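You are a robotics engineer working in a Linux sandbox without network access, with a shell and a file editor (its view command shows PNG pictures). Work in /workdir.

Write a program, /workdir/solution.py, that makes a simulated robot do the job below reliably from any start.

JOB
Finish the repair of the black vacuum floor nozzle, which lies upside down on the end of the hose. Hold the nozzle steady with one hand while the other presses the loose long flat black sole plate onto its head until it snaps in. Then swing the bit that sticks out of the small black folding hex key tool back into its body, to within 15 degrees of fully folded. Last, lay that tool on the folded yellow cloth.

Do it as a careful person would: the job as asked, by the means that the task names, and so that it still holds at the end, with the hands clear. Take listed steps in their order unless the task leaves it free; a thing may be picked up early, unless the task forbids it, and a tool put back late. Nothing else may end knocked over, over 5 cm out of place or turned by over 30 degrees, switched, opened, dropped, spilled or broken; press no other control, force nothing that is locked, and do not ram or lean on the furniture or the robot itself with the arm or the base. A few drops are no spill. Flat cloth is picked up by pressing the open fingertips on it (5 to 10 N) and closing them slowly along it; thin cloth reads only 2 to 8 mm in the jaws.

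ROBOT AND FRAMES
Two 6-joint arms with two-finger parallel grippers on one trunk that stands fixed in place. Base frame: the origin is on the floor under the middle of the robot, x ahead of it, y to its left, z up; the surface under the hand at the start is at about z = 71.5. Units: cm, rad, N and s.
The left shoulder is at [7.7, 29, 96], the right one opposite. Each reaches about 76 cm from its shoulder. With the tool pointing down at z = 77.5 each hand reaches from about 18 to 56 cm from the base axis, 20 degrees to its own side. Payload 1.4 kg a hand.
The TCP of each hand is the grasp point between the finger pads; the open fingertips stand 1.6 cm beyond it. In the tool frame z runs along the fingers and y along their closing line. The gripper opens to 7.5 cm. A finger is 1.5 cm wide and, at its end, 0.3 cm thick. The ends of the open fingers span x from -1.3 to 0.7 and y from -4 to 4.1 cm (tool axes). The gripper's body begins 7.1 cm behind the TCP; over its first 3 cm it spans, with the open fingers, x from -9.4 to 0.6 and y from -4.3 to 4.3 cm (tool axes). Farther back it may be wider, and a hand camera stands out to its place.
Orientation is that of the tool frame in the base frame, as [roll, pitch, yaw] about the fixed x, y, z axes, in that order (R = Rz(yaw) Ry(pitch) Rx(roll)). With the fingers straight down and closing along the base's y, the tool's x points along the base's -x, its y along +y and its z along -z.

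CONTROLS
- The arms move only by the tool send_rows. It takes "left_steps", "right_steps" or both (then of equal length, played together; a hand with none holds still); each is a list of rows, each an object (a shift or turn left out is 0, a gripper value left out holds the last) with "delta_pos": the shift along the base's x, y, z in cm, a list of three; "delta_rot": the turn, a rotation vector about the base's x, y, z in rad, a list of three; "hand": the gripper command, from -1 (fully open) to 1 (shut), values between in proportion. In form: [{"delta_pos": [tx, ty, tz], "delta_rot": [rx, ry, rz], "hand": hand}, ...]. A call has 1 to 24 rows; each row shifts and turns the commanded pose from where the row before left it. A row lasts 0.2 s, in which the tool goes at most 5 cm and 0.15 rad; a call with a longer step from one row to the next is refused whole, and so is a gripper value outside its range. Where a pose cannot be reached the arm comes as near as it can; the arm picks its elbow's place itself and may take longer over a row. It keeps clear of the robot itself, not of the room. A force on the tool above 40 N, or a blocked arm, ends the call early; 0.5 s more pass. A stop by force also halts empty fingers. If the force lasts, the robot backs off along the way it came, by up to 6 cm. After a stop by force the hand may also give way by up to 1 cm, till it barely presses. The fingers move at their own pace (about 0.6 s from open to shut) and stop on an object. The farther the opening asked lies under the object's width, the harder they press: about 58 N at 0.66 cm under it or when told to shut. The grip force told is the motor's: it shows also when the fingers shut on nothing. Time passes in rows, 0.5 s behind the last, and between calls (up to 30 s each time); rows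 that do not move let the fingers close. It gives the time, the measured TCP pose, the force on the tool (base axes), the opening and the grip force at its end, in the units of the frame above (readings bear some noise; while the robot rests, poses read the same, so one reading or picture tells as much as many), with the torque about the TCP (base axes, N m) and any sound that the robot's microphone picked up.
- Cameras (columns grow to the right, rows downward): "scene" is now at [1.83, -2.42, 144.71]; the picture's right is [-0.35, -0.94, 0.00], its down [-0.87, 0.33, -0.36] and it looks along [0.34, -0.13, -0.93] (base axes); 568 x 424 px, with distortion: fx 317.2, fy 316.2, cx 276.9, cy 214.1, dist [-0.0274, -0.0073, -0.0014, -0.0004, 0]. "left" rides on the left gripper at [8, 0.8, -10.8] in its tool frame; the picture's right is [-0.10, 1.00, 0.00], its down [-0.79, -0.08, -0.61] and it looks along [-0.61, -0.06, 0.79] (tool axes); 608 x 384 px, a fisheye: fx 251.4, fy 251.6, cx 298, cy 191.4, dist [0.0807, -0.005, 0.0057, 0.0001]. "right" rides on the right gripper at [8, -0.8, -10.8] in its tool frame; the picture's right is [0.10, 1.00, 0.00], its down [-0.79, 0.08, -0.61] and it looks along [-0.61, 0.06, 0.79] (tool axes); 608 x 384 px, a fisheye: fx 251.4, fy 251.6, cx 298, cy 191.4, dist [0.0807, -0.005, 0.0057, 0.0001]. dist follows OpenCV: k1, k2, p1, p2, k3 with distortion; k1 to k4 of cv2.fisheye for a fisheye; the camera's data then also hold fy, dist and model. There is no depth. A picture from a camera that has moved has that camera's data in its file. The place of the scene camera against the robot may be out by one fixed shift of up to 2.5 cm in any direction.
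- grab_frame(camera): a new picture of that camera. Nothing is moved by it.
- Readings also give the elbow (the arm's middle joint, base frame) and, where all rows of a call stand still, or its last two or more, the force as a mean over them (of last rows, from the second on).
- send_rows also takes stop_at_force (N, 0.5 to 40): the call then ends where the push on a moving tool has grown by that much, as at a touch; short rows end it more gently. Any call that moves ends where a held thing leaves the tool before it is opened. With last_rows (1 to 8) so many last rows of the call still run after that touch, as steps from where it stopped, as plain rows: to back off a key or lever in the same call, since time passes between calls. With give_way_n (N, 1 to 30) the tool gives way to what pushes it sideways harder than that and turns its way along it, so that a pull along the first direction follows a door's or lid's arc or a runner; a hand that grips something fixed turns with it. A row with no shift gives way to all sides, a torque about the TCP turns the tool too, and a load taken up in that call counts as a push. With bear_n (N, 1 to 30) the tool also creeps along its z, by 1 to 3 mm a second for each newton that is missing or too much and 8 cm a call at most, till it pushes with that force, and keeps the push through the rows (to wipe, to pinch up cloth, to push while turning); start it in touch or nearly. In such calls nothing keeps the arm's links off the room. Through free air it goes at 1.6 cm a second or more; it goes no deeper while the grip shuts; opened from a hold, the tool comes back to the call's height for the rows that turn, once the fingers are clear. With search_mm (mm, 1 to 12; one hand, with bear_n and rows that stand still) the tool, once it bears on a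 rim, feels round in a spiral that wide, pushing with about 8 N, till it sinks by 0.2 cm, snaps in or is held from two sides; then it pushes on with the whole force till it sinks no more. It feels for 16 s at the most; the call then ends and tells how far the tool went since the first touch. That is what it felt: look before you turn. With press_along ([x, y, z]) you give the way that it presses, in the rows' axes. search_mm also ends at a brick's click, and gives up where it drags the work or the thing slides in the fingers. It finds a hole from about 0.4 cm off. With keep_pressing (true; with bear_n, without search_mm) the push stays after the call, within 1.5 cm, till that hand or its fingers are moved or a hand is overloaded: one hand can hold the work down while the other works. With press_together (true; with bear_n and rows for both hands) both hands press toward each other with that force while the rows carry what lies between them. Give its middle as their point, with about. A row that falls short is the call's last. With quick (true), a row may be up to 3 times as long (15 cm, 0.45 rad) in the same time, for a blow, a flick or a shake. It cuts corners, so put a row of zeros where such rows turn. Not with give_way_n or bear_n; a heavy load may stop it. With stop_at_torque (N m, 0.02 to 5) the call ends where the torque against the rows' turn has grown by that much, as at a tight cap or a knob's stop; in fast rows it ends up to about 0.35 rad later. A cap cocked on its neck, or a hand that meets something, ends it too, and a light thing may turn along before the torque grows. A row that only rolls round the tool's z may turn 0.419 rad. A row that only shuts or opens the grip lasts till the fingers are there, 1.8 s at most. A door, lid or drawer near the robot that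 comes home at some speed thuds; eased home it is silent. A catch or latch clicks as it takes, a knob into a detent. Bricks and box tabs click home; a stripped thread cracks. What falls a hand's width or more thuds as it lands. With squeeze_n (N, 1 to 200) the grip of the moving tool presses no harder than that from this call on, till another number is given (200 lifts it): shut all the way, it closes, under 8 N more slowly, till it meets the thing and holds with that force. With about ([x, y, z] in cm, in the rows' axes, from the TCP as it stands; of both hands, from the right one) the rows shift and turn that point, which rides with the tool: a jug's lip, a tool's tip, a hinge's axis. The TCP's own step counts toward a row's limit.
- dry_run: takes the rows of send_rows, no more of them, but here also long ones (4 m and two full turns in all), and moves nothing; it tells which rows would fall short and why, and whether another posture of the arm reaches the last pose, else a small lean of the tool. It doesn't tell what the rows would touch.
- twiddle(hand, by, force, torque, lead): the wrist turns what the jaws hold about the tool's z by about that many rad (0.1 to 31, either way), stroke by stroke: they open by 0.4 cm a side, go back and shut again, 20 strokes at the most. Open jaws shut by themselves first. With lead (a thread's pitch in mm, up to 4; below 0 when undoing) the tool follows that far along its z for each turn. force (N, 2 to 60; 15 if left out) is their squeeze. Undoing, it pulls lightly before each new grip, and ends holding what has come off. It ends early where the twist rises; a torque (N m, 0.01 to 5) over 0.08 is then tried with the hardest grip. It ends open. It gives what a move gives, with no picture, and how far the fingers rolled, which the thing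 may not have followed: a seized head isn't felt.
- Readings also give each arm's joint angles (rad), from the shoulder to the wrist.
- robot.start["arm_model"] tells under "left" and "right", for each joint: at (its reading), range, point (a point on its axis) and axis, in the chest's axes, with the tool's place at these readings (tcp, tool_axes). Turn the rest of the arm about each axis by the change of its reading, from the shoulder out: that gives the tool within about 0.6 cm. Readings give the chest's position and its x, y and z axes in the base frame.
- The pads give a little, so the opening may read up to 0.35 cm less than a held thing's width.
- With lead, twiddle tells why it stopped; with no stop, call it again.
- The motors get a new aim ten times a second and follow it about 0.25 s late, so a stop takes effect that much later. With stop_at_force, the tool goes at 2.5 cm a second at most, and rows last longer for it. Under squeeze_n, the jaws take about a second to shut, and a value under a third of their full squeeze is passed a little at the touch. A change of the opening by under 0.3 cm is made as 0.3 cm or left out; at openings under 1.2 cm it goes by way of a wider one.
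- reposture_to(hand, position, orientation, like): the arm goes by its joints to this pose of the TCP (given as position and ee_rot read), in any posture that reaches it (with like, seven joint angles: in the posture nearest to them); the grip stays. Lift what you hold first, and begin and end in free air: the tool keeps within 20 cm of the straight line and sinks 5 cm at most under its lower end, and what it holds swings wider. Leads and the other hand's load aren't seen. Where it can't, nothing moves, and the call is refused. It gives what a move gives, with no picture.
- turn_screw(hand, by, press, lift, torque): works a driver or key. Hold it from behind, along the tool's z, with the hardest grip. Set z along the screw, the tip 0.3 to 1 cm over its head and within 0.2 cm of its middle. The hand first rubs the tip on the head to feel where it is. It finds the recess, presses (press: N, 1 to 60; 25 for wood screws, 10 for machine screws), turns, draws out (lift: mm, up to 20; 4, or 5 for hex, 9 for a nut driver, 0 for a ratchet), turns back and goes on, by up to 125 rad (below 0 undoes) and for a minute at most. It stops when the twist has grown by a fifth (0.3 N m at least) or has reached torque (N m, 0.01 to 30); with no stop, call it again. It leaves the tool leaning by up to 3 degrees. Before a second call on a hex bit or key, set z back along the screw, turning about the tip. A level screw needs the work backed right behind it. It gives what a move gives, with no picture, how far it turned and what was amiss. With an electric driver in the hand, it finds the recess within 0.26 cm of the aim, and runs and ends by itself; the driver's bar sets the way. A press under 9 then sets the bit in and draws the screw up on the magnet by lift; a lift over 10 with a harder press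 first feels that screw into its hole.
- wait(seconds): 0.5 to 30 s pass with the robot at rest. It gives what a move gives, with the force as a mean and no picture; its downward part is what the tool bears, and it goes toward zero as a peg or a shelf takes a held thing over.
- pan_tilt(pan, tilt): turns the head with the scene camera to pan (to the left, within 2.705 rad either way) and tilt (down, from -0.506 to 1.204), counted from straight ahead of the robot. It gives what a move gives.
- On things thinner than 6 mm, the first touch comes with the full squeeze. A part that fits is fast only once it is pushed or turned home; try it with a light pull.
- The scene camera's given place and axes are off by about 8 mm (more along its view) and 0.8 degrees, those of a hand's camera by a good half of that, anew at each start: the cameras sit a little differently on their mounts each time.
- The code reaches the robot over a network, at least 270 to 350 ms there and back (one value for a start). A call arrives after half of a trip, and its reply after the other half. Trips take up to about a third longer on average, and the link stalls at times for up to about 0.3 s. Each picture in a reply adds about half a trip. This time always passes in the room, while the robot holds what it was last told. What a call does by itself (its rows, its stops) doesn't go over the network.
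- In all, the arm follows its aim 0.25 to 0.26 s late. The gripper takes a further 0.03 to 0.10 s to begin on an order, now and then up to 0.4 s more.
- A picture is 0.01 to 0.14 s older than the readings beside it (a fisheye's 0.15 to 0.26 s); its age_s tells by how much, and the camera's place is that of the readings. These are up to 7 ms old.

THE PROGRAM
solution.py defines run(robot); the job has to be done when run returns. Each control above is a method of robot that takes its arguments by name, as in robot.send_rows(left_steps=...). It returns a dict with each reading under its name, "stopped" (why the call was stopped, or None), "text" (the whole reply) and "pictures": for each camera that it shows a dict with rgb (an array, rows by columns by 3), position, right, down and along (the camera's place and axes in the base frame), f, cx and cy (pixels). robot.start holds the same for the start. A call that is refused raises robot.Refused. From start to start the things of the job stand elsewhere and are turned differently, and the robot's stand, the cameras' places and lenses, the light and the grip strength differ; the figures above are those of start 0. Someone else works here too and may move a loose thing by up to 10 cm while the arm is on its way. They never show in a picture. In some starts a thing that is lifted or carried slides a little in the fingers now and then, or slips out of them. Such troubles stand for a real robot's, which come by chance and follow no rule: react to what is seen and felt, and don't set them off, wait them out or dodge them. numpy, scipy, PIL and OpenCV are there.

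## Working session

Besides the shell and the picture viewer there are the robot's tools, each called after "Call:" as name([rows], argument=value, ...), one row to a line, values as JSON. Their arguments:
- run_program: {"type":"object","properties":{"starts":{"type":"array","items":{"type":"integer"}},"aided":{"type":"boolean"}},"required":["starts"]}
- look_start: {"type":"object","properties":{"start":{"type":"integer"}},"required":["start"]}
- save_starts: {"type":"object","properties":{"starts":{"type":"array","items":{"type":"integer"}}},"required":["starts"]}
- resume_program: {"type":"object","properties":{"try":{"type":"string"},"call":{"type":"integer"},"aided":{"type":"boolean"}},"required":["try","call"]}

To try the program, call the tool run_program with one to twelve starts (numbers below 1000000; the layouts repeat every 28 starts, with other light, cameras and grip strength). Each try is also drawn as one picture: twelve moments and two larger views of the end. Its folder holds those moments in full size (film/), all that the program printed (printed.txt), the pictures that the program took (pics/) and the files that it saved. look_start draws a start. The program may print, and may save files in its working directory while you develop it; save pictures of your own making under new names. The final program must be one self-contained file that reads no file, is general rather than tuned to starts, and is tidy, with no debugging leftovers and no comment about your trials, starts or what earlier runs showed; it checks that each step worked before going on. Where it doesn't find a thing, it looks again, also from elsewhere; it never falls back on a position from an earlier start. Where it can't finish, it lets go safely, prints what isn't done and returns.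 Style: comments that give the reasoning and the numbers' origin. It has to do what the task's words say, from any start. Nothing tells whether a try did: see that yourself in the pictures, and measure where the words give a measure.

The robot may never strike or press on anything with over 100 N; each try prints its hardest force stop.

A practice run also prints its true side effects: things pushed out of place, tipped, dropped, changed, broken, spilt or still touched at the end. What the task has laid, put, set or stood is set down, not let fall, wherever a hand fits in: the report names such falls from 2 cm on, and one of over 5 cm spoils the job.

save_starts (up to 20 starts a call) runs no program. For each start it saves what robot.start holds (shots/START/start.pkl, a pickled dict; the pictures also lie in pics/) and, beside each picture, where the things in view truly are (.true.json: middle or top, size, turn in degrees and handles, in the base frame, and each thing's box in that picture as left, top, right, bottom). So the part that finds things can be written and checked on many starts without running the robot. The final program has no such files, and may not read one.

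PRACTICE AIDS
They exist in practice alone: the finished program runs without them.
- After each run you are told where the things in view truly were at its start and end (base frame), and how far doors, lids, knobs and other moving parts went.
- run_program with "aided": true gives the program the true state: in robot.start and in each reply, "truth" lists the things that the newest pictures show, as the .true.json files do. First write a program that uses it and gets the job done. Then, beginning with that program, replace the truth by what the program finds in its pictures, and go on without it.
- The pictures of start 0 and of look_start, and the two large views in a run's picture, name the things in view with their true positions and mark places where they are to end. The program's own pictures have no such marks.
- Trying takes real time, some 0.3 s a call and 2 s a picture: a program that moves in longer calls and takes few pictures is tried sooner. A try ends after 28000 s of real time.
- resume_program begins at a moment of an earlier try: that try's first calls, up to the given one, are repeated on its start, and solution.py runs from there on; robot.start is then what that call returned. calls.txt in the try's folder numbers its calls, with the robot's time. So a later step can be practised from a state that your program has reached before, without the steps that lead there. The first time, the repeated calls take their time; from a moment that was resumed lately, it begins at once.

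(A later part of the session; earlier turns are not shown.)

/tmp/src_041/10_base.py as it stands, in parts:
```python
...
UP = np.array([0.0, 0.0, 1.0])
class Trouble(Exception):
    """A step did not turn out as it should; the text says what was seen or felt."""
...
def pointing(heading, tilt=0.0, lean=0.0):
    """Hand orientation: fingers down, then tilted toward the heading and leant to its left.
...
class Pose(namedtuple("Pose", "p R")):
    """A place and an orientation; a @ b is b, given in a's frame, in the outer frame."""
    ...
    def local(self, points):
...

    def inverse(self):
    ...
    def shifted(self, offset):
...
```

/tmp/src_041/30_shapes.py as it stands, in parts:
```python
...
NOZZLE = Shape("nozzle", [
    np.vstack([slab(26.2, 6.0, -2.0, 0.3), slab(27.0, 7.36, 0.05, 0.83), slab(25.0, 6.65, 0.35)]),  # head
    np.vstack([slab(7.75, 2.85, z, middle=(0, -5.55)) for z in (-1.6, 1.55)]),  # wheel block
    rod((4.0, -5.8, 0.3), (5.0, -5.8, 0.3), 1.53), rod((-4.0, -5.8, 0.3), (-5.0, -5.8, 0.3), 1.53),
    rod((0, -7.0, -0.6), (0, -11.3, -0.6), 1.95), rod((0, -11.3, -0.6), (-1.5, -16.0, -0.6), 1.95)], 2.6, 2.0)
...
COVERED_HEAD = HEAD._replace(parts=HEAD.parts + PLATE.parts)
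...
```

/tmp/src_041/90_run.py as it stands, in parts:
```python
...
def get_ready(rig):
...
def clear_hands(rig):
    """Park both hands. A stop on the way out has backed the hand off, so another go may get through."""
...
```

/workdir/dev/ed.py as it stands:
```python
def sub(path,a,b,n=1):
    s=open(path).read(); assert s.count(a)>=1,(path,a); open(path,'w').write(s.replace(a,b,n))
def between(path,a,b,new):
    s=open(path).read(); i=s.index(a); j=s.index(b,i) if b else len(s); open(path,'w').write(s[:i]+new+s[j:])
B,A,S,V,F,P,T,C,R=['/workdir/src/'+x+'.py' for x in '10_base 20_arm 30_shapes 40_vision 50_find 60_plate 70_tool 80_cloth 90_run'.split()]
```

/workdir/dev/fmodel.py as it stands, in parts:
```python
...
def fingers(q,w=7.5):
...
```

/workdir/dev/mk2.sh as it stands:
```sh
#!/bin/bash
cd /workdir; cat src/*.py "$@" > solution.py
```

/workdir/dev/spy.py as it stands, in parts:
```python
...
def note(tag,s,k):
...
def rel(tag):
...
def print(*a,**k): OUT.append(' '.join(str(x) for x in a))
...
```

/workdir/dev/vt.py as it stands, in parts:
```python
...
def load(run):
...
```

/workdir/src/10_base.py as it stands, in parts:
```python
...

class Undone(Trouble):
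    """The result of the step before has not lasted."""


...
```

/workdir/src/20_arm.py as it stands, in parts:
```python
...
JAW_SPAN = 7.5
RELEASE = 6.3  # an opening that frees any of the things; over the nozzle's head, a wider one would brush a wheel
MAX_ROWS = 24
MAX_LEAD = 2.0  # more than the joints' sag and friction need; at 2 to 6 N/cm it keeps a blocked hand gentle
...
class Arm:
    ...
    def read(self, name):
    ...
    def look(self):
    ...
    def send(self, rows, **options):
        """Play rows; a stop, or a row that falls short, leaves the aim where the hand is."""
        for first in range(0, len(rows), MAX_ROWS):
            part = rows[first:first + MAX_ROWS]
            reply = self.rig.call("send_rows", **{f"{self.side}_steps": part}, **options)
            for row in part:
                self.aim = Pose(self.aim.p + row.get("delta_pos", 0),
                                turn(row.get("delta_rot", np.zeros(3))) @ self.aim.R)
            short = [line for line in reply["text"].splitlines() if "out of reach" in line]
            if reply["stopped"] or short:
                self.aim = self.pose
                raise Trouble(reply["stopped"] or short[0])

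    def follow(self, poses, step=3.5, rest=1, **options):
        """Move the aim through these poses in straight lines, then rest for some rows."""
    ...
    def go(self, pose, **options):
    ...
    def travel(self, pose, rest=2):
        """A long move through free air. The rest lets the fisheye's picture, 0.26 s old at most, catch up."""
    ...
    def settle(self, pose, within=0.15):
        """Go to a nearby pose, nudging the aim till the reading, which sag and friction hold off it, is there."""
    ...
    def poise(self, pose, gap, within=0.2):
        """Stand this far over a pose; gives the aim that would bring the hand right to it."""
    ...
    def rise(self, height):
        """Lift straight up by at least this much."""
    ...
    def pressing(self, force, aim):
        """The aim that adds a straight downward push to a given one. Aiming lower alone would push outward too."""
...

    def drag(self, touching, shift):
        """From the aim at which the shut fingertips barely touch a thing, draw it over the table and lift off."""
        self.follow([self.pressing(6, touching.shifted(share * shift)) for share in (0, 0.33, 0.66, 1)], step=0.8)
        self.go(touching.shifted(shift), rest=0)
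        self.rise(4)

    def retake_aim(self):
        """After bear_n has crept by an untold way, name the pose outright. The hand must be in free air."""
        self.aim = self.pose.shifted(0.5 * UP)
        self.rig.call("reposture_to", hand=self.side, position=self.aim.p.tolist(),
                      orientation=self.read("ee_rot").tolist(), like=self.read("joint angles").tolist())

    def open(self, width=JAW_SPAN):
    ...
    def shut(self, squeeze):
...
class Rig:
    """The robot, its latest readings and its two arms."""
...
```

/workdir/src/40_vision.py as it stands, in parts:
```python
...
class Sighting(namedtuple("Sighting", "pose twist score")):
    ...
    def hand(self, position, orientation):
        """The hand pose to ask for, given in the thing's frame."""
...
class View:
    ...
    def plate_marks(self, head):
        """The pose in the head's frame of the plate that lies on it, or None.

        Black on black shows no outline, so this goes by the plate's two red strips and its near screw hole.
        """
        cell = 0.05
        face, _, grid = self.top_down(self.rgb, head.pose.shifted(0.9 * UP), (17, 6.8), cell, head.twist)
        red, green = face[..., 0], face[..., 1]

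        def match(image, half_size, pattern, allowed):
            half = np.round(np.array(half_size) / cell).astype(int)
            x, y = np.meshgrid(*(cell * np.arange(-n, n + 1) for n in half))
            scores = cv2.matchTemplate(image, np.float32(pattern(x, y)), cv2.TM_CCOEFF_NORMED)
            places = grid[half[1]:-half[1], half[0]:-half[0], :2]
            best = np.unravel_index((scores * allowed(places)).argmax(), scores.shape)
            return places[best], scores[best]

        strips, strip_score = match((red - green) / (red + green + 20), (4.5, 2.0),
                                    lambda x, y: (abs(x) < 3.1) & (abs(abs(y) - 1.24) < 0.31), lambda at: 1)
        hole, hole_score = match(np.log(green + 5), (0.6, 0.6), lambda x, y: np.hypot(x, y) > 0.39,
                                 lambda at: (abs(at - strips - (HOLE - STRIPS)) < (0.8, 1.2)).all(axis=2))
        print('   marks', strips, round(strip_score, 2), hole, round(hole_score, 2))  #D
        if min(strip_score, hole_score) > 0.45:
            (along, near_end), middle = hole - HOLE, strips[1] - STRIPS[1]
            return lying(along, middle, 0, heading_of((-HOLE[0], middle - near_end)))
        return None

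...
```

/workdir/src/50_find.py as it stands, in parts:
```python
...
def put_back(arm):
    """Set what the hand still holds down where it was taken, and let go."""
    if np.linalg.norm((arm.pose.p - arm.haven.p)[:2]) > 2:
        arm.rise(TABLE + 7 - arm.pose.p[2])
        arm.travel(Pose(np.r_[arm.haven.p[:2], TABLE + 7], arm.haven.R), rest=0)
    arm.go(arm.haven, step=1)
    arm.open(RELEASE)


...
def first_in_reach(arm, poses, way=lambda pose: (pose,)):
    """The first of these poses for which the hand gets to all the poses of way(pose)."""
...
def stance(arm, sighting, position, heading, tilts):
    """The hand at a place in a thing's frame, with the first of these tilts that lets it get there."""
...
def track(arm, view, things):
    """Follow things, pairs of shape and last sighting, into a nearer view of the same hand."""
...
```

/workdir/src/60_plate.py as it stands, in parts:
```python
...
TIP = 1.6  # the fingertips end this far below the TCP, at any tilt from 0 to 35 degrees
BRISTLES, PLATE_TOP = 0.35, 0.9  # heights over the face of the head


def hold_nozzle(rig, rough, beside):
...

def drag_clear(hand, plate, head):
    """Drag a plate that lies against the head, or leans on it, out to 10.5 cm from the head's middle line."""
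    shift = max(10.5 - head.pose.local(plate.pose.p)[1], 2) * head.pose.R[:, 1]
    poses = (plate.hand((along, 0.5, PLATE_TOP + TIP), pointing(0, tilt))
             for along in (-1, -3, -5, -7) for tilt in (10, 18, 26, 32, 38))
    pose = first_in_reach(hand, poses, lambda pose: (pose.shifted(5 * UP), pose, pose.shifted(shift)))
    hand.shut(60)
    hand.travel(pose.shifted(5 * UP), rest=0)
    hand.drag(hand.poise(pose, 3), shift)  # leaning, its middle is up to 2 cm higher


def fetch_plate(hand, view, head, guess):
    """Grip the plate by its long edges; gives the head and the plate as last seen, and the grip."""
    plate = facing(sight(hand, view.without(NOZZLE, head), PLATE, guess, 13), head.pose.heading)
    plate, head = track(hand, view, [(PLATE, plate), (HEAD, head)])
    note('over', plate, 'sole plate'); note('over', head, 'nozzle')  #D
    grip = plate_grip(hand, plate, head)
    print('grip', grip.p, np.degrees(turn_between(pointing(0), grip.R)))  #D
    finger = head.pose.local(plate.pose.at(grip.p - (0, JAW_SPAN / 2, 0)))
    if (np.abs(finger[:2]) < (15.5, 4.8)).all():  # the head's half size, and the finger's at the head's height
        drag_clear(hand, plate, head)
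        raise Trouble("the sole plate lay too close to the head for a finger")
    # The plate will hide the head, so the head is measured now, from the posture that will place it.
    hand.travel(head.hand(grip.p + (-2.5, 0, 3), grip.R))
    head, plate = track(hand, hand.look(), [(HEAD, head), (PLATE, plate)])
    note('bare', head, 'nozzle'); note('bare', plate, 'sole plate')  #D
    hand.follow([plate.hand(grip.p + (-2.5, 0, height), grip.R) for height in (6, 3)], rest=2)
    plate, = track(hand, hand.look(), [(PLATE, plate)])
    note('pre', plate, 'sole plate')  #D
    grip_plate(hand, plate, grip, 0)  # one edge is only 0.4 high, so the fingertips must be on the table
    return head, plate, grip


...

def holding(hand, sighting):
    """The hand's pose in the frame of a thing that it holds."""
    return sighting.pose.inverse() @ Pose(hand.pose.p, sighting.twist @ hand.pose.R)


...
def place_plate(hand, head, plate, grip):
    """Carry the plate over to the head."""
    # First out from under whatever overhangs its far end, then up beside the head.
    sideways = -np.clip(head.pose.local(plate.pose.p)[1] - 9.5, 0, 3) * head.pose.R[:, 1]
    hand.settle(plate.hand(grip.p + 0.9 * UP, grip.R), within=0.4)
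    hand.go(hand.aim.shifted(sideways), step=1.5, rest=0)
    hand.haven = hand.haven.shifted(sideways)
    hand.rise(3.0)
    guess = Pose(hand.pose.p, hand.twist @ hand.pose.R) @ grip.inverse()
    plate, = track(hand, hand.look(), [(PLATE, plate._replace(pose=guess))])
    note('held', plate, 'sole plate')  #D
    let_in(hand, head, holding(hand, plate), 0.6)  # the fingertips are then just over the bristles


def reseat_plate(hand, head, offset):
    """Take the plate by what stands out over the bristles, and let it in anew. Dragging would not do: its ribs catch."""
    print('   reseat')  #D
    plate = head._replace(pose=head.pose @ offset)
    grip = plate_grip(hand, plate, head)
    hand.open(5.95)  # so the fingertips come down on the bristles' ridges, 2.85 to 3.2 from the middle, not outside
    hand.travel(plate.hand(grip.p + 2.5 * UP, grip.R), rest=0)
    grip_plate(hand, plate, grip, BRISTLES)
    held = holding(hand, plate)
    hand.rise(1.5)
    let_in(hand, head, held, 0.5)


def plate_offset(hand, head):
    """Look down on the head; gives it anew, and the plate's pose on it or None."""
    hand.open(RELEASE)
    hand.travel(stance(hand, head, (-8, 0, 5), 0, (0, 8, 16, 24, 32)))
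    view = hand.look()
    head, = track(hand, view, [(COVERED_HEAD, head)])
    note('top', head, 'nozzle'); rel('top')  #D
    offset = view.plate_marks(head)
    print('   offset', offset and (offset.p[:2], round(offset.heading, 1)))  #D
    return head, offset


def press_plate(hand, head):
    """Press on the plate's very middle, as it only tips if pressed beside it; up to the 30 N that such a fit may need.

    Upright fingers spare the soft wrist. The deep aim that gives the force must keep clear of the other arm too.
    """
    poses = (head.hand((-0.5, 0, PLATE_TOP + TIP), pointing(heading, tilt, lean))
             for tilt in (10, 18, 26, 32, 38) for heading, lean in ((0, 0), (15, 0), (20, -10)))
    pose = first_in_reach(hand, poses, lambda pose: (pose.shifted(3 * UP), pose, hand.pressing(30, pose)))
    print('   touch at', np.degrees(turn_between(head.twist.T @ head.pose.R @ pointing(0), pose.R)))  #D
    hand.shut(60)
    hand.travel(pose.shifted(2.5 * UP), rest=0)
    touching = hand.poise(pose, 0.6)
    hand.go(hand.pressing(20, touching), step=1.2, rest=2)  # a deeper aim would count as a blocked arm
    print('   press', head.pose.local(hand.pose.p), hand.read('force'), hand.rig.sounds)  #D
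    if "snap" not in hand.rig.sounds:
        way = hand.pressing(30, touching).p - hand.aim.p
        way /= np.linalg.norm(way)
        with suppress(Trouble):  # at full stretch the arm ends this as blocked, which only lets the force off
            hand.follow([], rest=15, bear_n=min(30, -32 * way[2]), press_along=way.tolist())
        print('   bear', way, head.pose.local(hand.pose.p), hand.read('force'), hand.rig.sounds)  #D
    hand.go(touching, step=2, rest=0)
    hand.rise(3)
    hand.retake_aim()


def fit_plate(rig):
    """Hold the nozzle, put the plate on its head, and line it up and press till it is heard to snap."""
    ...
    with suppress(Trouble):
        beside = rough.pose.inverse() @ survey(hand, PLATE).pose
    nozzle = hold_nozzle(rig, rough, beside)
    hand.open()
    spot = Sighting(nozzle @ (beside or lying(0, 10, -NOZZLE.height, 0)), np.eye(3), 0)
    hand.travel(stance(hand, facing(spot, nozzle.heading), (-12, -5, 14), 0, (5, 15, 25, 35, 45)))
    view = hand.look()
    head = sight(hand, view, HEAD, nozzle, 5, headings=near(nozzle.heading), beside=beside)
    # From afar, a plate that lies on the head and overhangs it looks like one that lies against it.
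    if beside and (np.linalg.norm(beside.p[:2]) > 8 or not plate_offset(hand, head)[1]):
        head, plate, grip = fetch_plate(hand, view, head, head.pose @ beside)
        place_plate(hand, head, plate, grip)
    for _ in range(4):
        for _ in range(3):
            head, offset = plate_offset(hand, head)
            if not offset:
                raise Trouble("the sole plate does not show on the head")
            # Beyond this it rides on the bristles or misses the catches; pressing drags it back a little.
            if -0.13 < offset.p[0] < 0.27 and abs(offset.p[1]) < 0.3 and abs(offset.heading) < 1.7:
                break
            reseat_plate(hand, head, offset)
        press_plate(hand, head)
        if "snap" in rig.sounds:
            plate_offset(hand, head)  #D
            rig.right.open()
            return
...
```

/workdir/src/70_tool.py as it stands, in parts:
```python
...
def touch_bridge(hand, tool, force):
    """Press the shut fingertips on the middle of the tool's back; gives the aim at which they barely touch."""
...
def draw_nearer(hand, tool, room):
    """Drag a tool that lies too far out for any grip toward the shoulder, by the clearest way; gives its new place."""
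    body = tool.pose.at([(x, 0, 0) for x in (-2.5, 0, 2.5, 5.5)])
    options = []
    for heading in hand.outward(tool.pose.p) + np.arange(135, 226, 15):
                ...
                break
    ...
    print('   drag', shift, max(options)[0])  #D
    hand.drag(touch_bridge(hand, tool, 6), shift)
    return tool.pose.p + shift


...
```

```bash
cd /workdir && cat runs/044_start3003/out.txt | cut -c1-200
```

```text
start [-3.25  8.23  0.2 ]
7 before TRUE plate in head [-2.5  4.7  1.8] -0.0
11 dropped TRUE plate in head [-2.9   6.42 -1.4 ] 1.0
{'name': 'nozzle sole plate', 'centre': [57.4, 12.6, 73.2], 'size': [10.4, 26.8, 1.0], 'yaw': -134.0, 'tilt': 26, 'foot_top_z': [69.3, 77.0]}
camera left 0.6 [0.56 0.8  0.34]
camera right 0.6 [-0.02  0.18 -0.1 ]
38 scene nozzle 0.71 [52.92  6.41 73.94] -55.7 tw [ 0. -0. -0.] err [-0.27 -0.75 -0.16] 0.3
40 scene sole plate 0.96 [56.49 12.55 71.41] 124.4 tw [-0.  0.  0.] err [-0.47 -1.14 -0.09] 0.4
45 neck nozzle 0.60 [53.57  8.14 74.18] -53.9 tw [-0.7 -1.9 -0.2] err [-1.35  0.75  0.08] 2.1
57 top nozzle 0.70 [53.89  6.98 73.21] -56.0 tw [ 2.4 -3.5  0.3] err [ 0.1   0.29 -0.89] -0.0
57 top TRUE plate in head [-2.6  6.7 -2.6] -0.0
   marks [ 7.   -2.55] 0.33 [-4.2  -3.85] 0.6
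   offset None
57 over sole plate 0.86 [57.98 12.5  70.61] -56.6 tw [ 1.7 -4.4  0.1] err [ 0.4   0.07 -0.89] -0.6
57 over nozzle 0.80 [53.65  6.5  73.21] -56.6 tw [ 1.7 -4.4  0.1] err [ 0.36 -0.18 -0.89] -0.6
grip [-6.   0.   1.6] [  0. -12.   0.]
snapping the sole plate lay too close to the head for a finger
70 now TRUE plate in head [-1.39  9.38 -2.6 ] -0.0
{'name': 'nozzle sole plate', 'centre': [60.6, 13.3, 72.0], 'size': [10.4, 26.8, 1.0], 'yaw': -135.0, 'tilt': 0, 'foot_top_z': [71.5, 72.5]}
73 !! ['travel', 'park'] None stopped in row 15 (left hand): the arm was blocked; the commanded pose is now the measured one
parking the left hand: stopped in row 15 (left hand): the arm was blocked; the commanded pose is now the measured one
81 scene nozzle 0.95 [53.53  8.4  74.  ] -55.7 tw [ 0. -0. -0.] err [-1.28  0.78 -0.1 ] 0.3
83 scene sole plate 0.98 [60.66 14.85 71.17] 124.1 tw [-0.  0.  0.] err [-1.25  0.91 -0.33] 0.1
88 neck nozzle 0.57 [53.62  8.29 74.25] -54.3 tw [-0.8 -2.4 -0.4] err [-1.14  0.79  0.15] 1.7
97 over sole plate 0.80 [60.69 12.59 70.92] -58.1 tw [ 2.2 -4.7 -1.1] err [ 0.64 -0.32 -0.58] -2.1
97 over nozzle 0.81 [53.43  6.39 73.52] -58.9 tw [ 2.3 -4.7 -1.1] err [ 0.34 -0.42 -0.58] -2.1
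grip [-6.   0.   1.6] [  0. -28.   0.]
100 bare nozzle 0.73 [53.59  6.69 73.18] -58.9 tw [ 2.  -4.7 -1.1] err [ 0.17 -0.12 -0.92] -2.1
100 bare sole plate 0.67 [61.02 12.86 70.58] -57.6 tw [ 1.9 -4.7 -1.1] err [ 0.6   0.1  -0.92] -1.6
102 pre sole plate 0.79 [60.77 12.83 70.44] -57.8 tw [ 1.9 -3.9 -1.1] err [ 0.49 -0.12 -1.06] -1.8
touch [-6.18 -0.15  2.11] [-6.   0.   1.6] [-8.7  1.3  6.2]
116 held sole plate 0.75 [59.43 13.15 73.47] -57.7 tw [ 2.2 -4.1 -1.2] err [ 0.36 -0.08 -0.83] -1.7
held [-6.16  0.08  2.02] [  0.1  -28.18  -0.32]
139 top nozzle 0.80 [53.66  6.83 73.82] -59.3 tw [ 1.2 -5.  -1. ] err [-0.05 -0.02 -0.28] -2.1
139 top TRUE plate in head [0.05 0.08 0.  ] 0.3
   marks [0.15 1.25] 0.89 [-11.65  -0.25] 0.92
   offset (array([ 0.1, -0. ]), np.float64(0.4))
   touch at [-13.06 -12.37  14.96]
145 !! ['press_plate', 'fit_plate'] snap None
   press [-0.92 -0.3   2.29] [-2.3 -0.1 21.8] snap
153 top nozzle 0.68 [53.99  7.01 73.91] -59.2 tw [ 2.1 -5.9 -1.1] err [-0.07  0.28 -0.19] -1.9
153 top TRUE plate in head [ 0.   0.  -0.1] 0.3
   marks [0.1  1.25] 0.89 [-11.8   -0.25] 0.89
   offset (array([-0.05, -0.  ]), np.float64(0.4))
Done
```

```bash
cd /workdir && cat dev/calls.py | head -30; python3 dev/calls.py 044_start3003 60 77 left | cut -c1-220; python3 - <<'E'
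exec(open('dev/vt.py').read())
L=load('044_start3003')
print(L[73][3]['text'][:1500]); print(L[72][2]); print(len(L[73][2]['left_steps']))
E
```

```text
"""python3 dev/calls.py RUN from to side [thing ...]"""
exec(open('/workdir/dev/vt.py').read())
L=load(sys.argv[1]); side=sys.argv[4]
for i in range(int(sys.argv[2]),int(sys.argv[3])):
    tag,n,k,o=L[i]
    if side+'_position' not in o: continue
    R=Rotation.from_euler('xyz',o[side+'_ee_rot']).as_matrix()
    ts=[(tru(o,x) or {}) for x in sys.argv[5:]] if 'truth' in o else []
    print(i,tag[:28],np.array(o[side+'_position']),'z',R[:,2],'F',np.array(o[side+'_force']),o[side+'_width'],*[(t.get('centre'),t.get('yaw'),t.get('tilt',t.get('now'))) for t in ts if t])
60 shut<drag_clear [49.22 13.15 78.17] z [-0.05  0.02 -1.  ] F [-3.1  2.6  1. ] 0.0
61 travel<drag_clear [57.54 13.63 77.42] z [ 0.22 -0.39 -0.89] F [10.6 -3.2 -1. ] 0.0
62 settle<poise [58.11 13.5  77.11] z [ 0.25 -0.41 -0.88] F [ 6.4 -1.8 -0.7] 0.0
63 settle<poise [57.93 13.58 76.61] z [ 0.24 -0.41 -0.88] F [-1.2  0.   1.6] 0.0
64 settle<poise [57.74 13.65 75.76] z [ 0.23 -0.4  -0.89] F [-11.5   0.9   1.1] 0.0
65 settle<poise [57.76 13.65 75.82] z [ 0.23 -0.4  -0.89] F [1.1 0.3 0.8] 0.0
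66 settle<poise [57.81 13.6  75.95] z [ 0.22 -0.4  -0.89] F [-3.4  1.  -0.6] 0.0
67 drag<drag_clear [60.06 14.46 73.39] z [ 0.2  -0.42 -0.88] F [-5.4 -0.8  6.3] 0.0
68 drag<drag_clear [60.86 15.29 73.44] z [ 0.22 -0.41 -0.88] F [-9.   1.4  1.5] 0.0
69 rise<drag [60.48 15.43 76.03] z [ 0.21 -0.4  -0.89] F [ 7.8 -2.5 -3.3] 0.0
70 rise<drag [60.49 15.35 77.56] z [ 0.2  -0.4  -0.89] F [14.  -2.2 -2.6] 0.0
71 rise<park [60.23 15.47 82.4 ] z [ 0.19 -0.4  -0.9 ] F [10.7 -3.  -1.5] 0.0
72 retake_aim<park [59.76 15.47 82.09] z [ 0.17 -0.4  -0.9 ] F [ 6.5 -1.4 -1. ] 0.0
73 travel<park [27.33 41.28 95.01] z [-0.03 -0.03 -1.  ] F [-4.  -3.2 -3. ] 0.0
74 put_back<park [27.49 41.38 95.04] z [-0.02 -0.02 -1.  ] F [-4.  -2.2 -3.5] 0.0
75 open<put_back [27.74 41.5  95.21] z [-0.01 -0.02 -1.  ] F [-1.1 -0.3 -1.2] 0.0
76 rise<park [27.75 41.5  95.22] z [-0.01 -0.02 -1.  ] F [-0.8 -0.6 -2.3] 0.0
t: 204.6
left_position: [27.33, 41.28, 95.01]
left_ee_rot: [-3.126, -0.033, -2.799]
left_force: [-4.0, -3.2, -3.0]
left_ft_torque: [0.01, 0.01, -0.01]
left_width: 0.0
left_grasp_force: 40.4
left_joint angles: [-0.471, 0.089, 0.0, 1.859, 1.23, 1.56, -0.129]
left_elbow: [9.9, 32.0, 122.3]
right_position: [41.98, 0.83, 73.89]
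right_ee_rot: [3.096, 0.585, -2.831]
right_force: [-0.4, -0.2, 1.0]
right_ft_torque: [0.17, -0.09, 0.08]
right_width: 3.61
right_grasp_force: 27.3
right_joint angles: [0.744, 0.785, 0.0, 1.833, -0.035, 1.763, 0.363]
right_elbow: [21.2, -16.0, 114.7]
left joints allow a turn about the tool's z of: [1.92, -2.269]
chest position: [0.01, -0.0, 96.01]
chest axes: [[1.0, 0.0, 0.0], [0.0, 1.0, 0.0], [0.0, 0.0, 1.0]]
head pan, tilt: [-0.049, 1.0]
stops so far: 1
stopped in row 15 (left hand): the arm was blocked; the commanded pose is now the measured one
{'hand': 'left', 'position': [60.23, 15.47, 82.9], 'orientation': [-3.067, 0.454, 2.185], 'like': [0.204, 1.281, 0.0, 0.421, 1.15, 1.21, -0.716]}
15
```

```bash
cd /workdir && grep -h "!!" runs/03[2-9]*/out.txt runs/04*/out.txt | grep -v "snap None" | sed 's/^[0-9]* //' | cut -c1-150 | sort | uniq -c | sort -rn | head -20; python3 - <<'E'
exec(open('dev/vt.py').read())
L=load('044_start3003')
for r in L[73][2]['left_steps']: print(np.round(r['delta_pos'],2),np.round(r['delta_rot'],3))
print([ (i,L[i][3].get('t')) for i in range(70,76)])
E
```

```text
      2 !! ['rise', 'place_plate'] None stopped in row 3 (left hand): the held thing left the tool; the commanded pose is now the measured one
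      2 !! ['press_plate', 'fit_plate'] snap stopped in row 14 (left hand): the arm was blocked; the commanded pose is now the measured one
      1 !! ['travel', 'park'] None stopped in row 15 (left hand): the arm was blocked; the commanded pose is now the measured one
      1 !! ['travel', 'carry_tool'] None stopped in row 5 (right hand): the held thing left the tool; the commanded pose is now the measured one
      1 !! ['travel', 'carry_tool'] None stopped in row 4 (right hand): the held thing left the tool; the commanded pose is now the measured one
      1 !! ['slide', 'nudge_plate'] None stopped in row 2 (left hand): the force on the tool passed its limit at 40 N (the readings are from after the stop); 
      1 !! ['rise', 'carry_tool'] None stopped in row 4 (right hand): the held thing left the tool; the commanded pose is now the measured one
      1 !! ['rise', 'carry_tool'] None stopped in row 3 (right hand): the held thing left the tool; the commanded pose is now the measured one
      1 !! ['rise', 'carry_tool'] None stopped in row 2 (right hand): the held thing left the tool; the commanded pose is now the measured one
      1 !! ['press_plate', 'fit_plate'] snap stopped in row 5 (left hand): the arm was blocked; the commanded pose is now the measured one
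      1 !! ['press_plate', 'fit_plate'] None stopped in row 5 (left hand): the arm was blocked; the commanded pose is now the measured one
      1 !! ['open', 'fold_on_table'] thud, thud None
[-0.5   2.94  1.51] [0.02 0.03 0.09]
[-0.83  2.88  1.46] [0.02 0.03 0.09]
[-1.14  2.78  1.41] [0.02 0.03 0.09]
[-1.43  2.66  1.34] [0.02 0.03 0.09]
[-1.7   2.51  1.26] [0.02 0.03 0.09]
[-1.96  2.33  1.17] [0.01 0.03 0.09]
[-2.19  2.14  1.07] [0.01 0.03 0.09]
[-2.4   1.92  0.96] [0.01 0.03 0.09]
[-2.57  1.69  0.84] [0.01 0.03 0.09]
[-2.72  1.44  0.71] [0.01 0.03 0.09]
[-2.84  1.18  0.57] [0.01 0.03 0.09]
[-2.93  0.92  0.43] [0.01 0.03 0.09]
[-2.99  0.65  0.28] [0.01 0.03 0.09]
[-3.01  0.38  0.13] [0.01 0.03 0.09]
[-3.01  0.12 -0.03] [0.01 0.03 0.09]
[(70, 197.5), (71, 199.2), (72, 200.3), (73, 204.6), (74, 205.9), (75, 207.3)]
```

```bash
cd /workdir && sed -i 's/^DROP=.*/DROP=3.0/' dev/r4.py && dev/mk2.sh dev/spy.py dev/r4.py
```

```text
(no output)
```

Call:
resume_program(try="041_start3002", call=58, aided=true)

```text
start 3002: the program ran to its end; ended at 385 s after 168 calls; force stops 0; side effects: sole plate is still touched; picture: runs/045_start3002/film.png
truly, at the start (base frame, cm): vacuum floor nozzle middle [48.8, -1.5, 73.5], turned 105.0 degrees; nozzle head middle [57.2, 2.9, 72.8], turned to 0.0 degrees (shut -14.0, open 14.0); fold-out cross-head bit middle [51.7, -20.1, 72.5], turned to 178.0 degrees (shut 0.0, open 180.0); folding hex key tool middle [56.8, -18.8, 72.6], turned 106.0 degrees; folded cleaning cloth middle [43.1, -27.6, 72.5], turned -135.0 degrees; vacuum hose handle middle [34.3, -13.0, 73.4], turned 105.0 degrees; steel parts dish middle [47.7, -44.2, 72.3], turned -131.0 degrees; far nozzle wheel middle [54.9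, -4.0, 74.4], turned to 0.0 degrees (shut 0.0, open 360.0); near nozzle wheel middle [49.9, 3.4, 74.4], turned to 0.0 degrees (shut 0.0, open 360.0)
truly, at the end (base frame, cm): vacuum floor nozzle middle [48.6, -0.8, 73.5], turned 106.0 degrees; nozzle head middle [57.0, 3.7, 72.8], turned to -0.0 degrees (shut -14.0, open 14.0); fold-out cross-head bit middle [51.7, -20.1, 72.5], turned to 178.0 degrees (shut 0.0, open 180.0); folding hex key tool middle [56.8, -18.8, 72.6], turned 106.0 degrees; folded cleaning cloth middle [43.1, -27.6, 72.5], turned -135.0 degrees; nozzle sole plate middle [33.1, 44.2, 93.1], turned -57.0 degrees; steel parts dish middle [47.7, -44.2, 72.3], turned -131.0 degrees; vacuum hose handle middle [34.3, -12.6, 73.4], turned 106.0 degrees
truly, parts that move: nozzle head turns from -14 (shut) to 14 (open) degrees: 0 at the start, -0.2 to 0 on the way, -0 at the end; fold-out cross-head bit turns from 0 (shut) to 180 (open) degrees: 178 at the start, 178 to 178 on the way, 178 at the end; far nozzle wheel turns from 0 (shut) to 360 (open) degrees: 0 at the start, 0 to 0 on the way, 0 at the end; near nozzle wheel turns from 0 (shut) to 360 (open) degrees: 0 at the start, 0 to 0 on the way, 0 at the end; hand vacuum switch turns from -11 (shut) to 11 (open) degrees: -11 at the start, -11 to -11 on the way, -11 at the end; fan speed knob turns from 0 (shut) to 100 (open) degrees: 0 at the start, 0 to 0 on the way, 0 at the end; two millimetre hex key turns from 0 (shut) to 180 (open) degrees: 0 at the start, 0 to 0 on the way, 0 at the end; three millimetre hex key turns from 0 (shut) to 180 (open) degrees: 0 at the start, 0 to 0 on the way, 0 at the end
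snapping the jaws read 0.0 cm on the sole plate
snapping the left hand cannot reach [ 26. -17.  85.]
snapping the jaws read 1.8 cm on the sole plate
```

```bash
cd /workdir && cat runs/045_start3002/out.txt | cut -c1-170;  sed -i 's/^DROP=.*/DROP=4.3/' dev/r4.py && dev/mk2.sh dev/spy.py dev/r4.py
```

```text
start [-1.14  9.21  0.6 ]
6 before TRUE plate in head [-1.01  2.61  2.1 ] 1.0
9 dropped TRUE plate in head [-0.9   2.42  0.4 ] 1.0
{'name': 'nozzle sole plate', 'centre': [58.5, 5.7, 75.0], 'size': [10.4, 26.8, 1.0], 'yaw': -134.0, 'tilt': 11, 'foot_top_z': [73.0, 77.0]}
camera left 0.6 [ 0.51  0.38 -0.27]
camera right 0.6 [ 0.18 -0.18 -0.62]
35 scene nozzle 0.57 [58.93  5.49 74.12] -55.4 tw [ 0. -0. -0.] err [-0.49  2.65  0.02] 0.6
55 neck nozzle 0.47 [57.25  4.72 74.35] -57.0 tw [-0.7 -0.8  0.2] err [-0.79  0.84  0.25] -1.0
67 top nozzle 0.57 [56.5   4.11 76.69] -59.2 tw [-3.9 -6.2  0.2] err [-0.18 -0.24  2.59] -4.0
67 top TRUE plate in head [-0.93  2.35  0.4 ] 0.2
   marks [-1.45  2.85] 0.65 [-12.85   1.05] 0.77
   offset (array([-1.1,  1.6]), np.float64(1.9))
   reseat
touch [-6.74 -0.56  0.41] [-6.   0.   1.6] [ 1.  -0.7  2. ]
snapping the jaws read 0.0 cm on the sole plate
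77 now TRUE plate in head [-0.84  1.07  0.2 ] 1.2
{'name': 'nozzle sole plate', 'centre': [57.2, 5.4, 74.8], 'size': [10.4, 26.8, 1.0], 'yaw': -133.0, 'tilt': 8, 'foot_top_z': [73.3, 76.4]}
89 scene nozzle 0.95 [55.64  4.49 74.29] -54.9 tw [-0. -0. -0.] err [-0.98 -0.73  0.19] 0.3
101 high sole plate 0.47 [35.1  -8.5  71.22] 18.3 tw [-1.   0.2  0.3] err [ -1.74 -26.04  -3.08] 72.3
105 neck nozzle 0.54 [57.    4.33 74.55] -55.9 tw [-3.8 -3.6  0.3] err [-0.07  0.29  0.45] -0.7
snapping the left hand cannot reach [ 26. -17.  85.]
110 now TRUE plate in head [-0.9   0.99  0.2 ] 1.2
{'name': 'nozzle sole plate', 'centre': [57.2, 5.2, 74.8], 'size': [10.4, 26.8, 1.0], 'yaw': -133.0, 'tilt': 8, 'foot_top_z': [73.3, 76.4]}
118 scene nozzle 0.94 [57.13  4.07 74.46] -54.9 tw [-0. -0. -0.] err [-0.    0.28  0.36] 0.3
138 neck nozzle 0.59 [56.55  3.85 74.3 ] -55.7 tw [-5.7 -3.7  0.4] err [-0.16 -0.32  0.2 ] -0.5
150 top nozzle 0.70 [56.38  3.45 74.74] -56.1 tw [-3.5  0.3  0.4] err [-0.15 -0.65  0.64] -1.0
150 top TRUE plate in head [-0.9   0.99  0.2 ] 1.2
   marks [-0.65  2.1 ] 0.87 [-12.1   0.6] 0.9
   offset (array([-0.35,  0.85]), np.float64(0.4))
   reseat
touch [-6.    0.01  2.21] [-6.   0.   1.6] [-4.7  2.2  7.3]
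snapping the jaws read 1.8 cm on the sole plate
156 now TRUE plate in head [-0.81  1.29  0.3 ] 2.2
{'name': 'nozzle sole plate', 'centre': [57.6, 5.1, 74.9], 'size': [10.4, 26.8, 1.0], 'yaw': -132.0, 'tilt': 8, 'foot_top_z': [73.3, 76.4]}
```

Call:
resume_program(try="041_start25", call=58, aided=true)

```text
start 25: the program ran to its end; ended at 301 s after 119 calls; force stops 0; side effects: none; picture: runs/046_start25/film.png
truly, at the start (base frame, cm): vacuum floor nozzle middle [48.8, -1.5, 73.5], turned 105.0 degrees; nozzle head middle [57.2, 2.9, 72.8], turned to 0.0 degrees (shut -14.0, open 14.0); fold-out cross-head bit middle [56.9, -22.7, 72.5], turned to 178.0 degrees (shut 0.0, open 180.0); folding hex key tool middle [60.9, -19.2, 72.6], turned 134.0 degrees; folded cleaning cloth middle [43.1, -27.6, 72.5], turned -135.0 degrees; steel parts dish middle [47.7, -44.2, 72.3], turned -131.0 degrees; vacuum hose handle middle [34.3, -13.0, 73.4], turned 105.0 degrees; plastic chip middle [18.7, -26.2, 71.6], turned -165.0 degrees; far nozzle wheel middle [54.9, -4.0, 74.4], turned to 0.0 degrees (shut 0.0, open 360.0); black hand vacuum plug middle [74.6, -32.2, 73.4], turned 110.0 degrees; near nozzle wheel middle [49.9, 3.4, 74.4], turned to 0.0 degrees (shut 0.0, open 360.0)
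truly, at the end (base frame, cm): vacuum floor nozzle middle [48.9, -1.6, 73.5], turned 105.0 degrees; nozzle head middle [57.4, 2.8, 72.8], turned to -0.0 degrees (shut -14.0, open 14.0); fold-out cross-head bit middle [56.9, -22.7, 72.5], turned to 178.0 degrees (shut 0.0, open 180.0); folding hex key tool middle [60.9, -19.2, 72.6], turned 134.0 degrees; folded cleaning cloth middle [43.1, -27.6, 72.5], turned -135.0 degrees; steel parts dish middle [47.7, -44.2, 72.3], turned -131.0 degrees; vacuum hose handle middle [34.4, -13.0, 73.4], turned 105.0 degrees
truly, parts that move: nozzle head turns from -14 (shut) to 14 (open) degrees: 0 at the start, 0 to 0 on the way, -0 at the end; fold-out cross-head bit turns from 0 (shut) to 180 (open) degrees: 178 at the start, 178 to 178 on the way, 178 at the end; far nozzle wheel turns from 0 (shut) to 360 (open) degrees: 0 at the start, 0 to 0 on the way, 0 at the end; near nozzle wheel turns from 0 (shut) to 360 (open) degrees: 0 at the start, 0 to 0 on the way, 0 at the end; hand vacuum switch turns from -11 (shut) to 11 (open) degrees: -11 at the start, -11 to -11 on the way, -11 at the end; fan speed knob turns from 0 (shut) to 100 (open) degrees: 0 at the start, 0 to 0 on the way, 0 at the end; two millimetre hex key turns from 0 (shut) to 180 (open) degrees: 0 at the start, 0 to 0 on the way, 0 at the end; six millimetre hex key turns from 0 (shut) to 180 (open) degrees: 0 at the start, 0 to 0 on the way, 0 at the end
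snapping the left hand does not see the nozzle near [59.  5. 74.]
snapping the nozzle is not to be seen
snapping the right hand does not see the nozzle near [56.  3. 74.]
```

```bash
cd /workdir && cat runs/046_start25/out.txt | cut -c1-170
```

```text
start [-1.09  9.3   1.6 ]
5 before TRUE plate in head [-0.78  4.39  1.3 ] -0.0
8 dropped TRUE plate in head [-0.97  5.   -0.8 ] 4.0
{'name': 'nozzle sole plate', 'centre': [60.8, 6.7, 73.8], 'size': [10.4, 26.8, 1.0], 'yaw': -131.0, 'tilt': 44, 'foot_top_z': [68.1, 79.5]}
camera left 0.6 [-0.05 -0.1   0.08]
camera right 0.6 [-0.28  0.4   0.42]
35 scene nozzle 0.48 [60.11  3.66 73.91] -56.1 tw [ 0. -0. -0.] err [ 1.16  2.73 -0.19] -0.1
55 neck nozzle 0.41 [59.32  5.04 74.07] -52.3 tw [-1.  -0.3  0.1] err [-0.42  2.84 -0.03] 3.7
snapping the left hand does not see the nozzle near [59.  5. 74.]
63 now TRUE plate in head [-1.26  5.88 -1.1 ] 2.5
{'name': 'nozzle sole plate', 'centre': [61.6, 7.1, 73.5], 'size': [10.4, 26.8, 1.0], 'yaw': -133.0, 'tilt': 34, 'foot_top_z': [68.7, 78.2]}
snapping the nozzle is not to be seen
87 now TRUE plate in head [-1.29  6.38 -1.4 ] 1.5
{'name': 'nozzle sole plate', 'centre': [62.0, 7.4, 73.2], 'size': [10.4, 26.8, 1.0], 'yaw': -134.0, 'tilt': 27, 'foot_top_z': [69.3, 77.0]}
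97 high nozzle 0.51 [56.15  2.65 74.3 ] -50.1 tw [-2.6 -1.6  0. ] err [-0.56 -1.13  0.2 ] 6.4
snapping the right hand does not see the nozzle near [56.  3. 74.]
117 now TRUE plate in head [-1.29  6.38 -1.4 ] 1.5
{'name': 'nozzle sole plate', 'centre': [62.0, 7.4, 73.2], 'size': [10.4, 26.8, 1.0], 'yaw': -134.0, 'tilt': 27, 'foot_top_z': [69.3, 77.0]}
```

```bash
cd /workdir && cat dev/slips.py; python3 dev/slips.py 2>&1 | cut -c1-220 | tail -40
```

```text
exec(open('/workdir/dev/vt.py').read())
for d in sorted(glob.glob('/workdir/runs/0[3-9]*')):
    run=d.split('/')[-1]
    try: L=load(run)
    except Exception: continue
    for i,(tag,c,k,o) in enumerate(L):
        if 'left the tool' in str(o.get('stopped')):
            side='left' if 'left_steps' in k else 'right'; name='nozzle sole plate' if side=='left' else 'folding hex key tool'
            j=max(n for n in range(i) if L[n][0].startswith('shut') and side+'_steps' in L[n][2])
            after=[t for t in (tru(x[3],name) for x in L[i:i+40] if 'truth' in x[3]) if t]
            print(run,i,tag,'t+%.1f'%(o['t']-L[j][3]['t']),'moved',np.round(np.array(o[side+'_position'])-L[j][3][side+'_position'],1),o.get('heard'),[(t['centre'],t['tilt']) for t in after[:1]])
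030_start21 155 rise<carry_tool t+2.0 moved [-0.7 -0.   3.5] None [([51.5, -24.4, 72.6], 1)]
030_start21 263 rise<carry_tool t+2.5 moved [-0.6 -0.1  3.1] None [([50.4, -20.4, 72.6], 1)]
032_start9 172 rise<carry_tool t+2.3 moved [-0.6 -0.3  3. ] None [([51.4, -10.6, 72.6], 179)]
033_start9 138 travel<carry_tool t+5.5 moved [-3.2 -9.   5.3] None [([56.0, -23.2, 72.6], 1)]
036_start1010 50 rise<place_plate t+9.5 moved [-2.6 -2.   3.1] None [([63.9, 9.5, 72.0], 0)]
036_start1010 234 rise<carry_tool t+3.4 moved [-0.8 -0.4  4.9] None [([51.8, -16.9, 72.6], 1)]
040_start26 164 travel<carry_tool t+5.5 moved [-4.  -3.7  5.1] None [([44.8, -18.6, 72.6], 1)]
041_start20 54 rise<place_plate t+11.4 moved [-2.4 -1.8  3.1] None [([60.5, 13.5, 72.0], 0)]
041_start25 123 rise<carry_tool t+4.7 moved [-2.4 -0.4  4.9] None [([58.6, -18.6, 72.6], 1)]
```

```bash
cd /workdir && cat > /tmp/e.py <<'E'
exec(open('dev/ed.py').read())
sub(B,'''class Undone(Trouble):''','''class Slip(Trouble):
    """What the hand held has left its fingers."""


class Undone(Trouble):''')
sub(A,'''                raise Trouble(reply["stopped"] or short[0])
''','''                reason = reply["stopped"] or short[0]
                raise (Slip if "left the tool" in reason else Trouble)(reason)
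''')
between(A,'    def drag(','    def retake_aim','''    def drag(self, way):
        """Draw a thing along with the shut fingertips, and lift off. At the aims of the way they would barely touch it."""
        self.follow([self.pressing(6, aim) for aim in way], step=0.8)
        self.go(way[-1], rest=0)
        self.rise(4)

''')
sub(T,'''    hand.drag(touch_bridge(hand, tool, 6), shift)
''','''    touching = touch_bridge(hand, tool, 6)
    hand.drag([touching.shifted(share * shift) for share in (0.33, 0.66, 1)])
''')
sub(V,"head.pose.shifted(0.9 * UP), (17, 6.8), cell","head.pose.shifted(0.9 * UP), (16, 5), cell")
sub(F,"    arm.open(RELEASE)\n","    arm.open(min(arm.width + 1, JAW_SPAN))  # no wider, as a finger may stand in a slot or beside a wheel\n")
sub(A,'RELEASE = 6.3  # an opening that frees any of the things; over the nozzle\'s head, a wider one would brush a wheel\n','')
sub(P,'''BRISTLES, PLATE_TOP = 0.35, 0.9  # heights over the face of the head
''','''BRISTLES, PLATE_TOP = 0.35, 0.9  # heights over the face of the head
RELEASE = 6.3  # an opening that frees the plate; over the head, a wider one would brush a wheel
''')
between(P,'def drag_clear(','def fetch_plate','''def drag_clear(hand, head, place):
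    """Drag a plate that lies across the head's edge or against it, at this place in its frame, out onto the table."""
    across = np.linspace(place[1] + 0.5, max(place[1] + 3, 11.5), 5)
    heights = np.interp(across, (3.5, 7.5), (BRISTLES, -NOZZLE.height)) + PLATE_TOP + TIP  # on top, leaning, flat
    shifts = np.c_[np.zeros(5), across - across[0], heights - heights[0]] @ head.pose.R.T
    poses = (head.hand((place[0] + along, across[0], heights[0]), pointing(0, tilt))
             for along in (-1, -3, -5, -7) for tilt in (10, 18, 26, 32, 38))
    pose = first_in_reach(hand, poses, lambda pose: (pose.shifted(3 * UP), pose, pose.shifted(shifts[-1])))
    hand.shut(60)
    hand.travel(pose.shifted(3 * UP), rest=0)
    touching = hand.poise(pose, 2)
    hand.drag([touching.shifted(shift) for shift in shifts])


''')
sub(P,"        drag_clear(hand, plate, head)\n","        drag_clear(hand, head, head.pose.local(plate.pose.p))\n")
sub(P,'''    let_in(hand, head, holding(hand, plate), 0.6)  # the fingertips are then just over the bristles
''','''    held = holding(hand, plate)
    try:
        let_in(hand, head, held, 0.6)  # the fingertips are then just over the bristles
    except Slip:  # across the head's edge it would spoil any new view of the head, so it is cleared away at once
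        place = (holding(hand, head) @ held.inverse()).p
        print('   slipped at', place)  #D
        if 0.8 < place[1] < 8.5:
            hand.rise(3)
            drag_clear(hand, head, place)
        raise
''')
sub(P,'''    """The hand's pose in the frame of a thing that it holds."""''','''    """The hand's pose in a thing's frame."""''')
s=open(P).read().replace('holding(','hand_in('); open(P,'w').write(s)
sub(P,'''    # From afar, a plate that lies on the head and overhangs it looks like one that lies against it.
    if beside and (np.linalg.norm(beside.p[:2]) > 8 or not plate_offset(hand, head)[1]):
''','''    if beside:
''')
between(P,'def plate_offset(','def press_plate','''def plate_offset(hand, head):
    """Look down on the head; gives it anew, and the plate's pose on it."""
    hand.open(RELEASE)
    hand.travel(stance(hand, head, (-8, 0, 5), 0, (0, 8, 16, 24, 32)))
    view = hand.look()
    head, = track(hand, view, [(COVERED_HEAD, head)])
    note('top', head, 'nozzle'); rel('top')  #D
    offset = view.plate_marks(head)
    if not offset:
        raise Trouble("the sole plate does not show on the head")
    print('   offset', offset.p[:2], round(offset.heading, 1))  #D
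    return head, offset


''')
sub(P,'''            if not offset:
                raise Trouble("the sole plate does not show on the head")
            # Beyond''','''            # Beyond''')
E
python3 /tmp/e.py; cat > dev/r4.py <<'E'

_let_in=let_in
def dev_run(robot):
    global let_in
    rig=Rig(robot); hand=rig.left
    DROP=[1.5,2.8,4.0,5.0][int(round(robot.start['left_position'][0]*100))%4]
    def slipping(hand,head,held,drop):
        global let_in
        let_in=_let_in
        over=head.hand(held.p+(0,DROP,drop+0.9),held.R)
        hand.settle(Pose(np.r_[hand.pose.p[:2], over.p[2]], over.R), within=0.3)
        hand.settle(over,within=0.3)
        hand.open(7.0); hand.look(); rel('dropped %.1f'%DROP); print(TRUTH['nozzle sole plate']['tilt'])
        raise Slip('test')
    let_in=slipping
    clear_hands(rig); get_ready(rig)
    for k in range(4):
        try: fit_plate(rig); print('Done'); break
        except Trouble as t: print('snapping',t); hand.look(); rel('now'); print(TRUTH['nozzle sole plate']['tilt'])
        clear_hands(rig)
    clear_hands(rig)
E
dev/mk2.sh dev/spy.py dev/r4.py; python3 - <<'E'
import pickle,glob
for d in sorted(glob.glob('/workdir/runs/04[01]_*')+glob.glob('/workdir/runs/035_*')):
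    L=pickle.load(open(d+'/log.pkl','rb')); print(d[-12:],[1.5,2.8,4.0,5.0][int(round(L[0][3]['left_position'][0]*100))%4],end='; ')
E
```

```text
/035_start12 2.8; /035_start17 5.0; s/035_start4 1.5; s/035_start6 2.8; s/035_start7 2.8; s/035_start8 2.8; /040_start13 4.0; /040_start18 4.0; /040_start19 2.8; 40_start2013 1.5; /040_start24 4.0; /040_start26 4.0; /041_start15 1.5; /041_start20 4.0; 41_start2013 1.5; /041_start25 5.0; 41_start3001 4.0; 41_start3002 5.0; 41_start3003 1.5; 41_start3004 2.8; 
```

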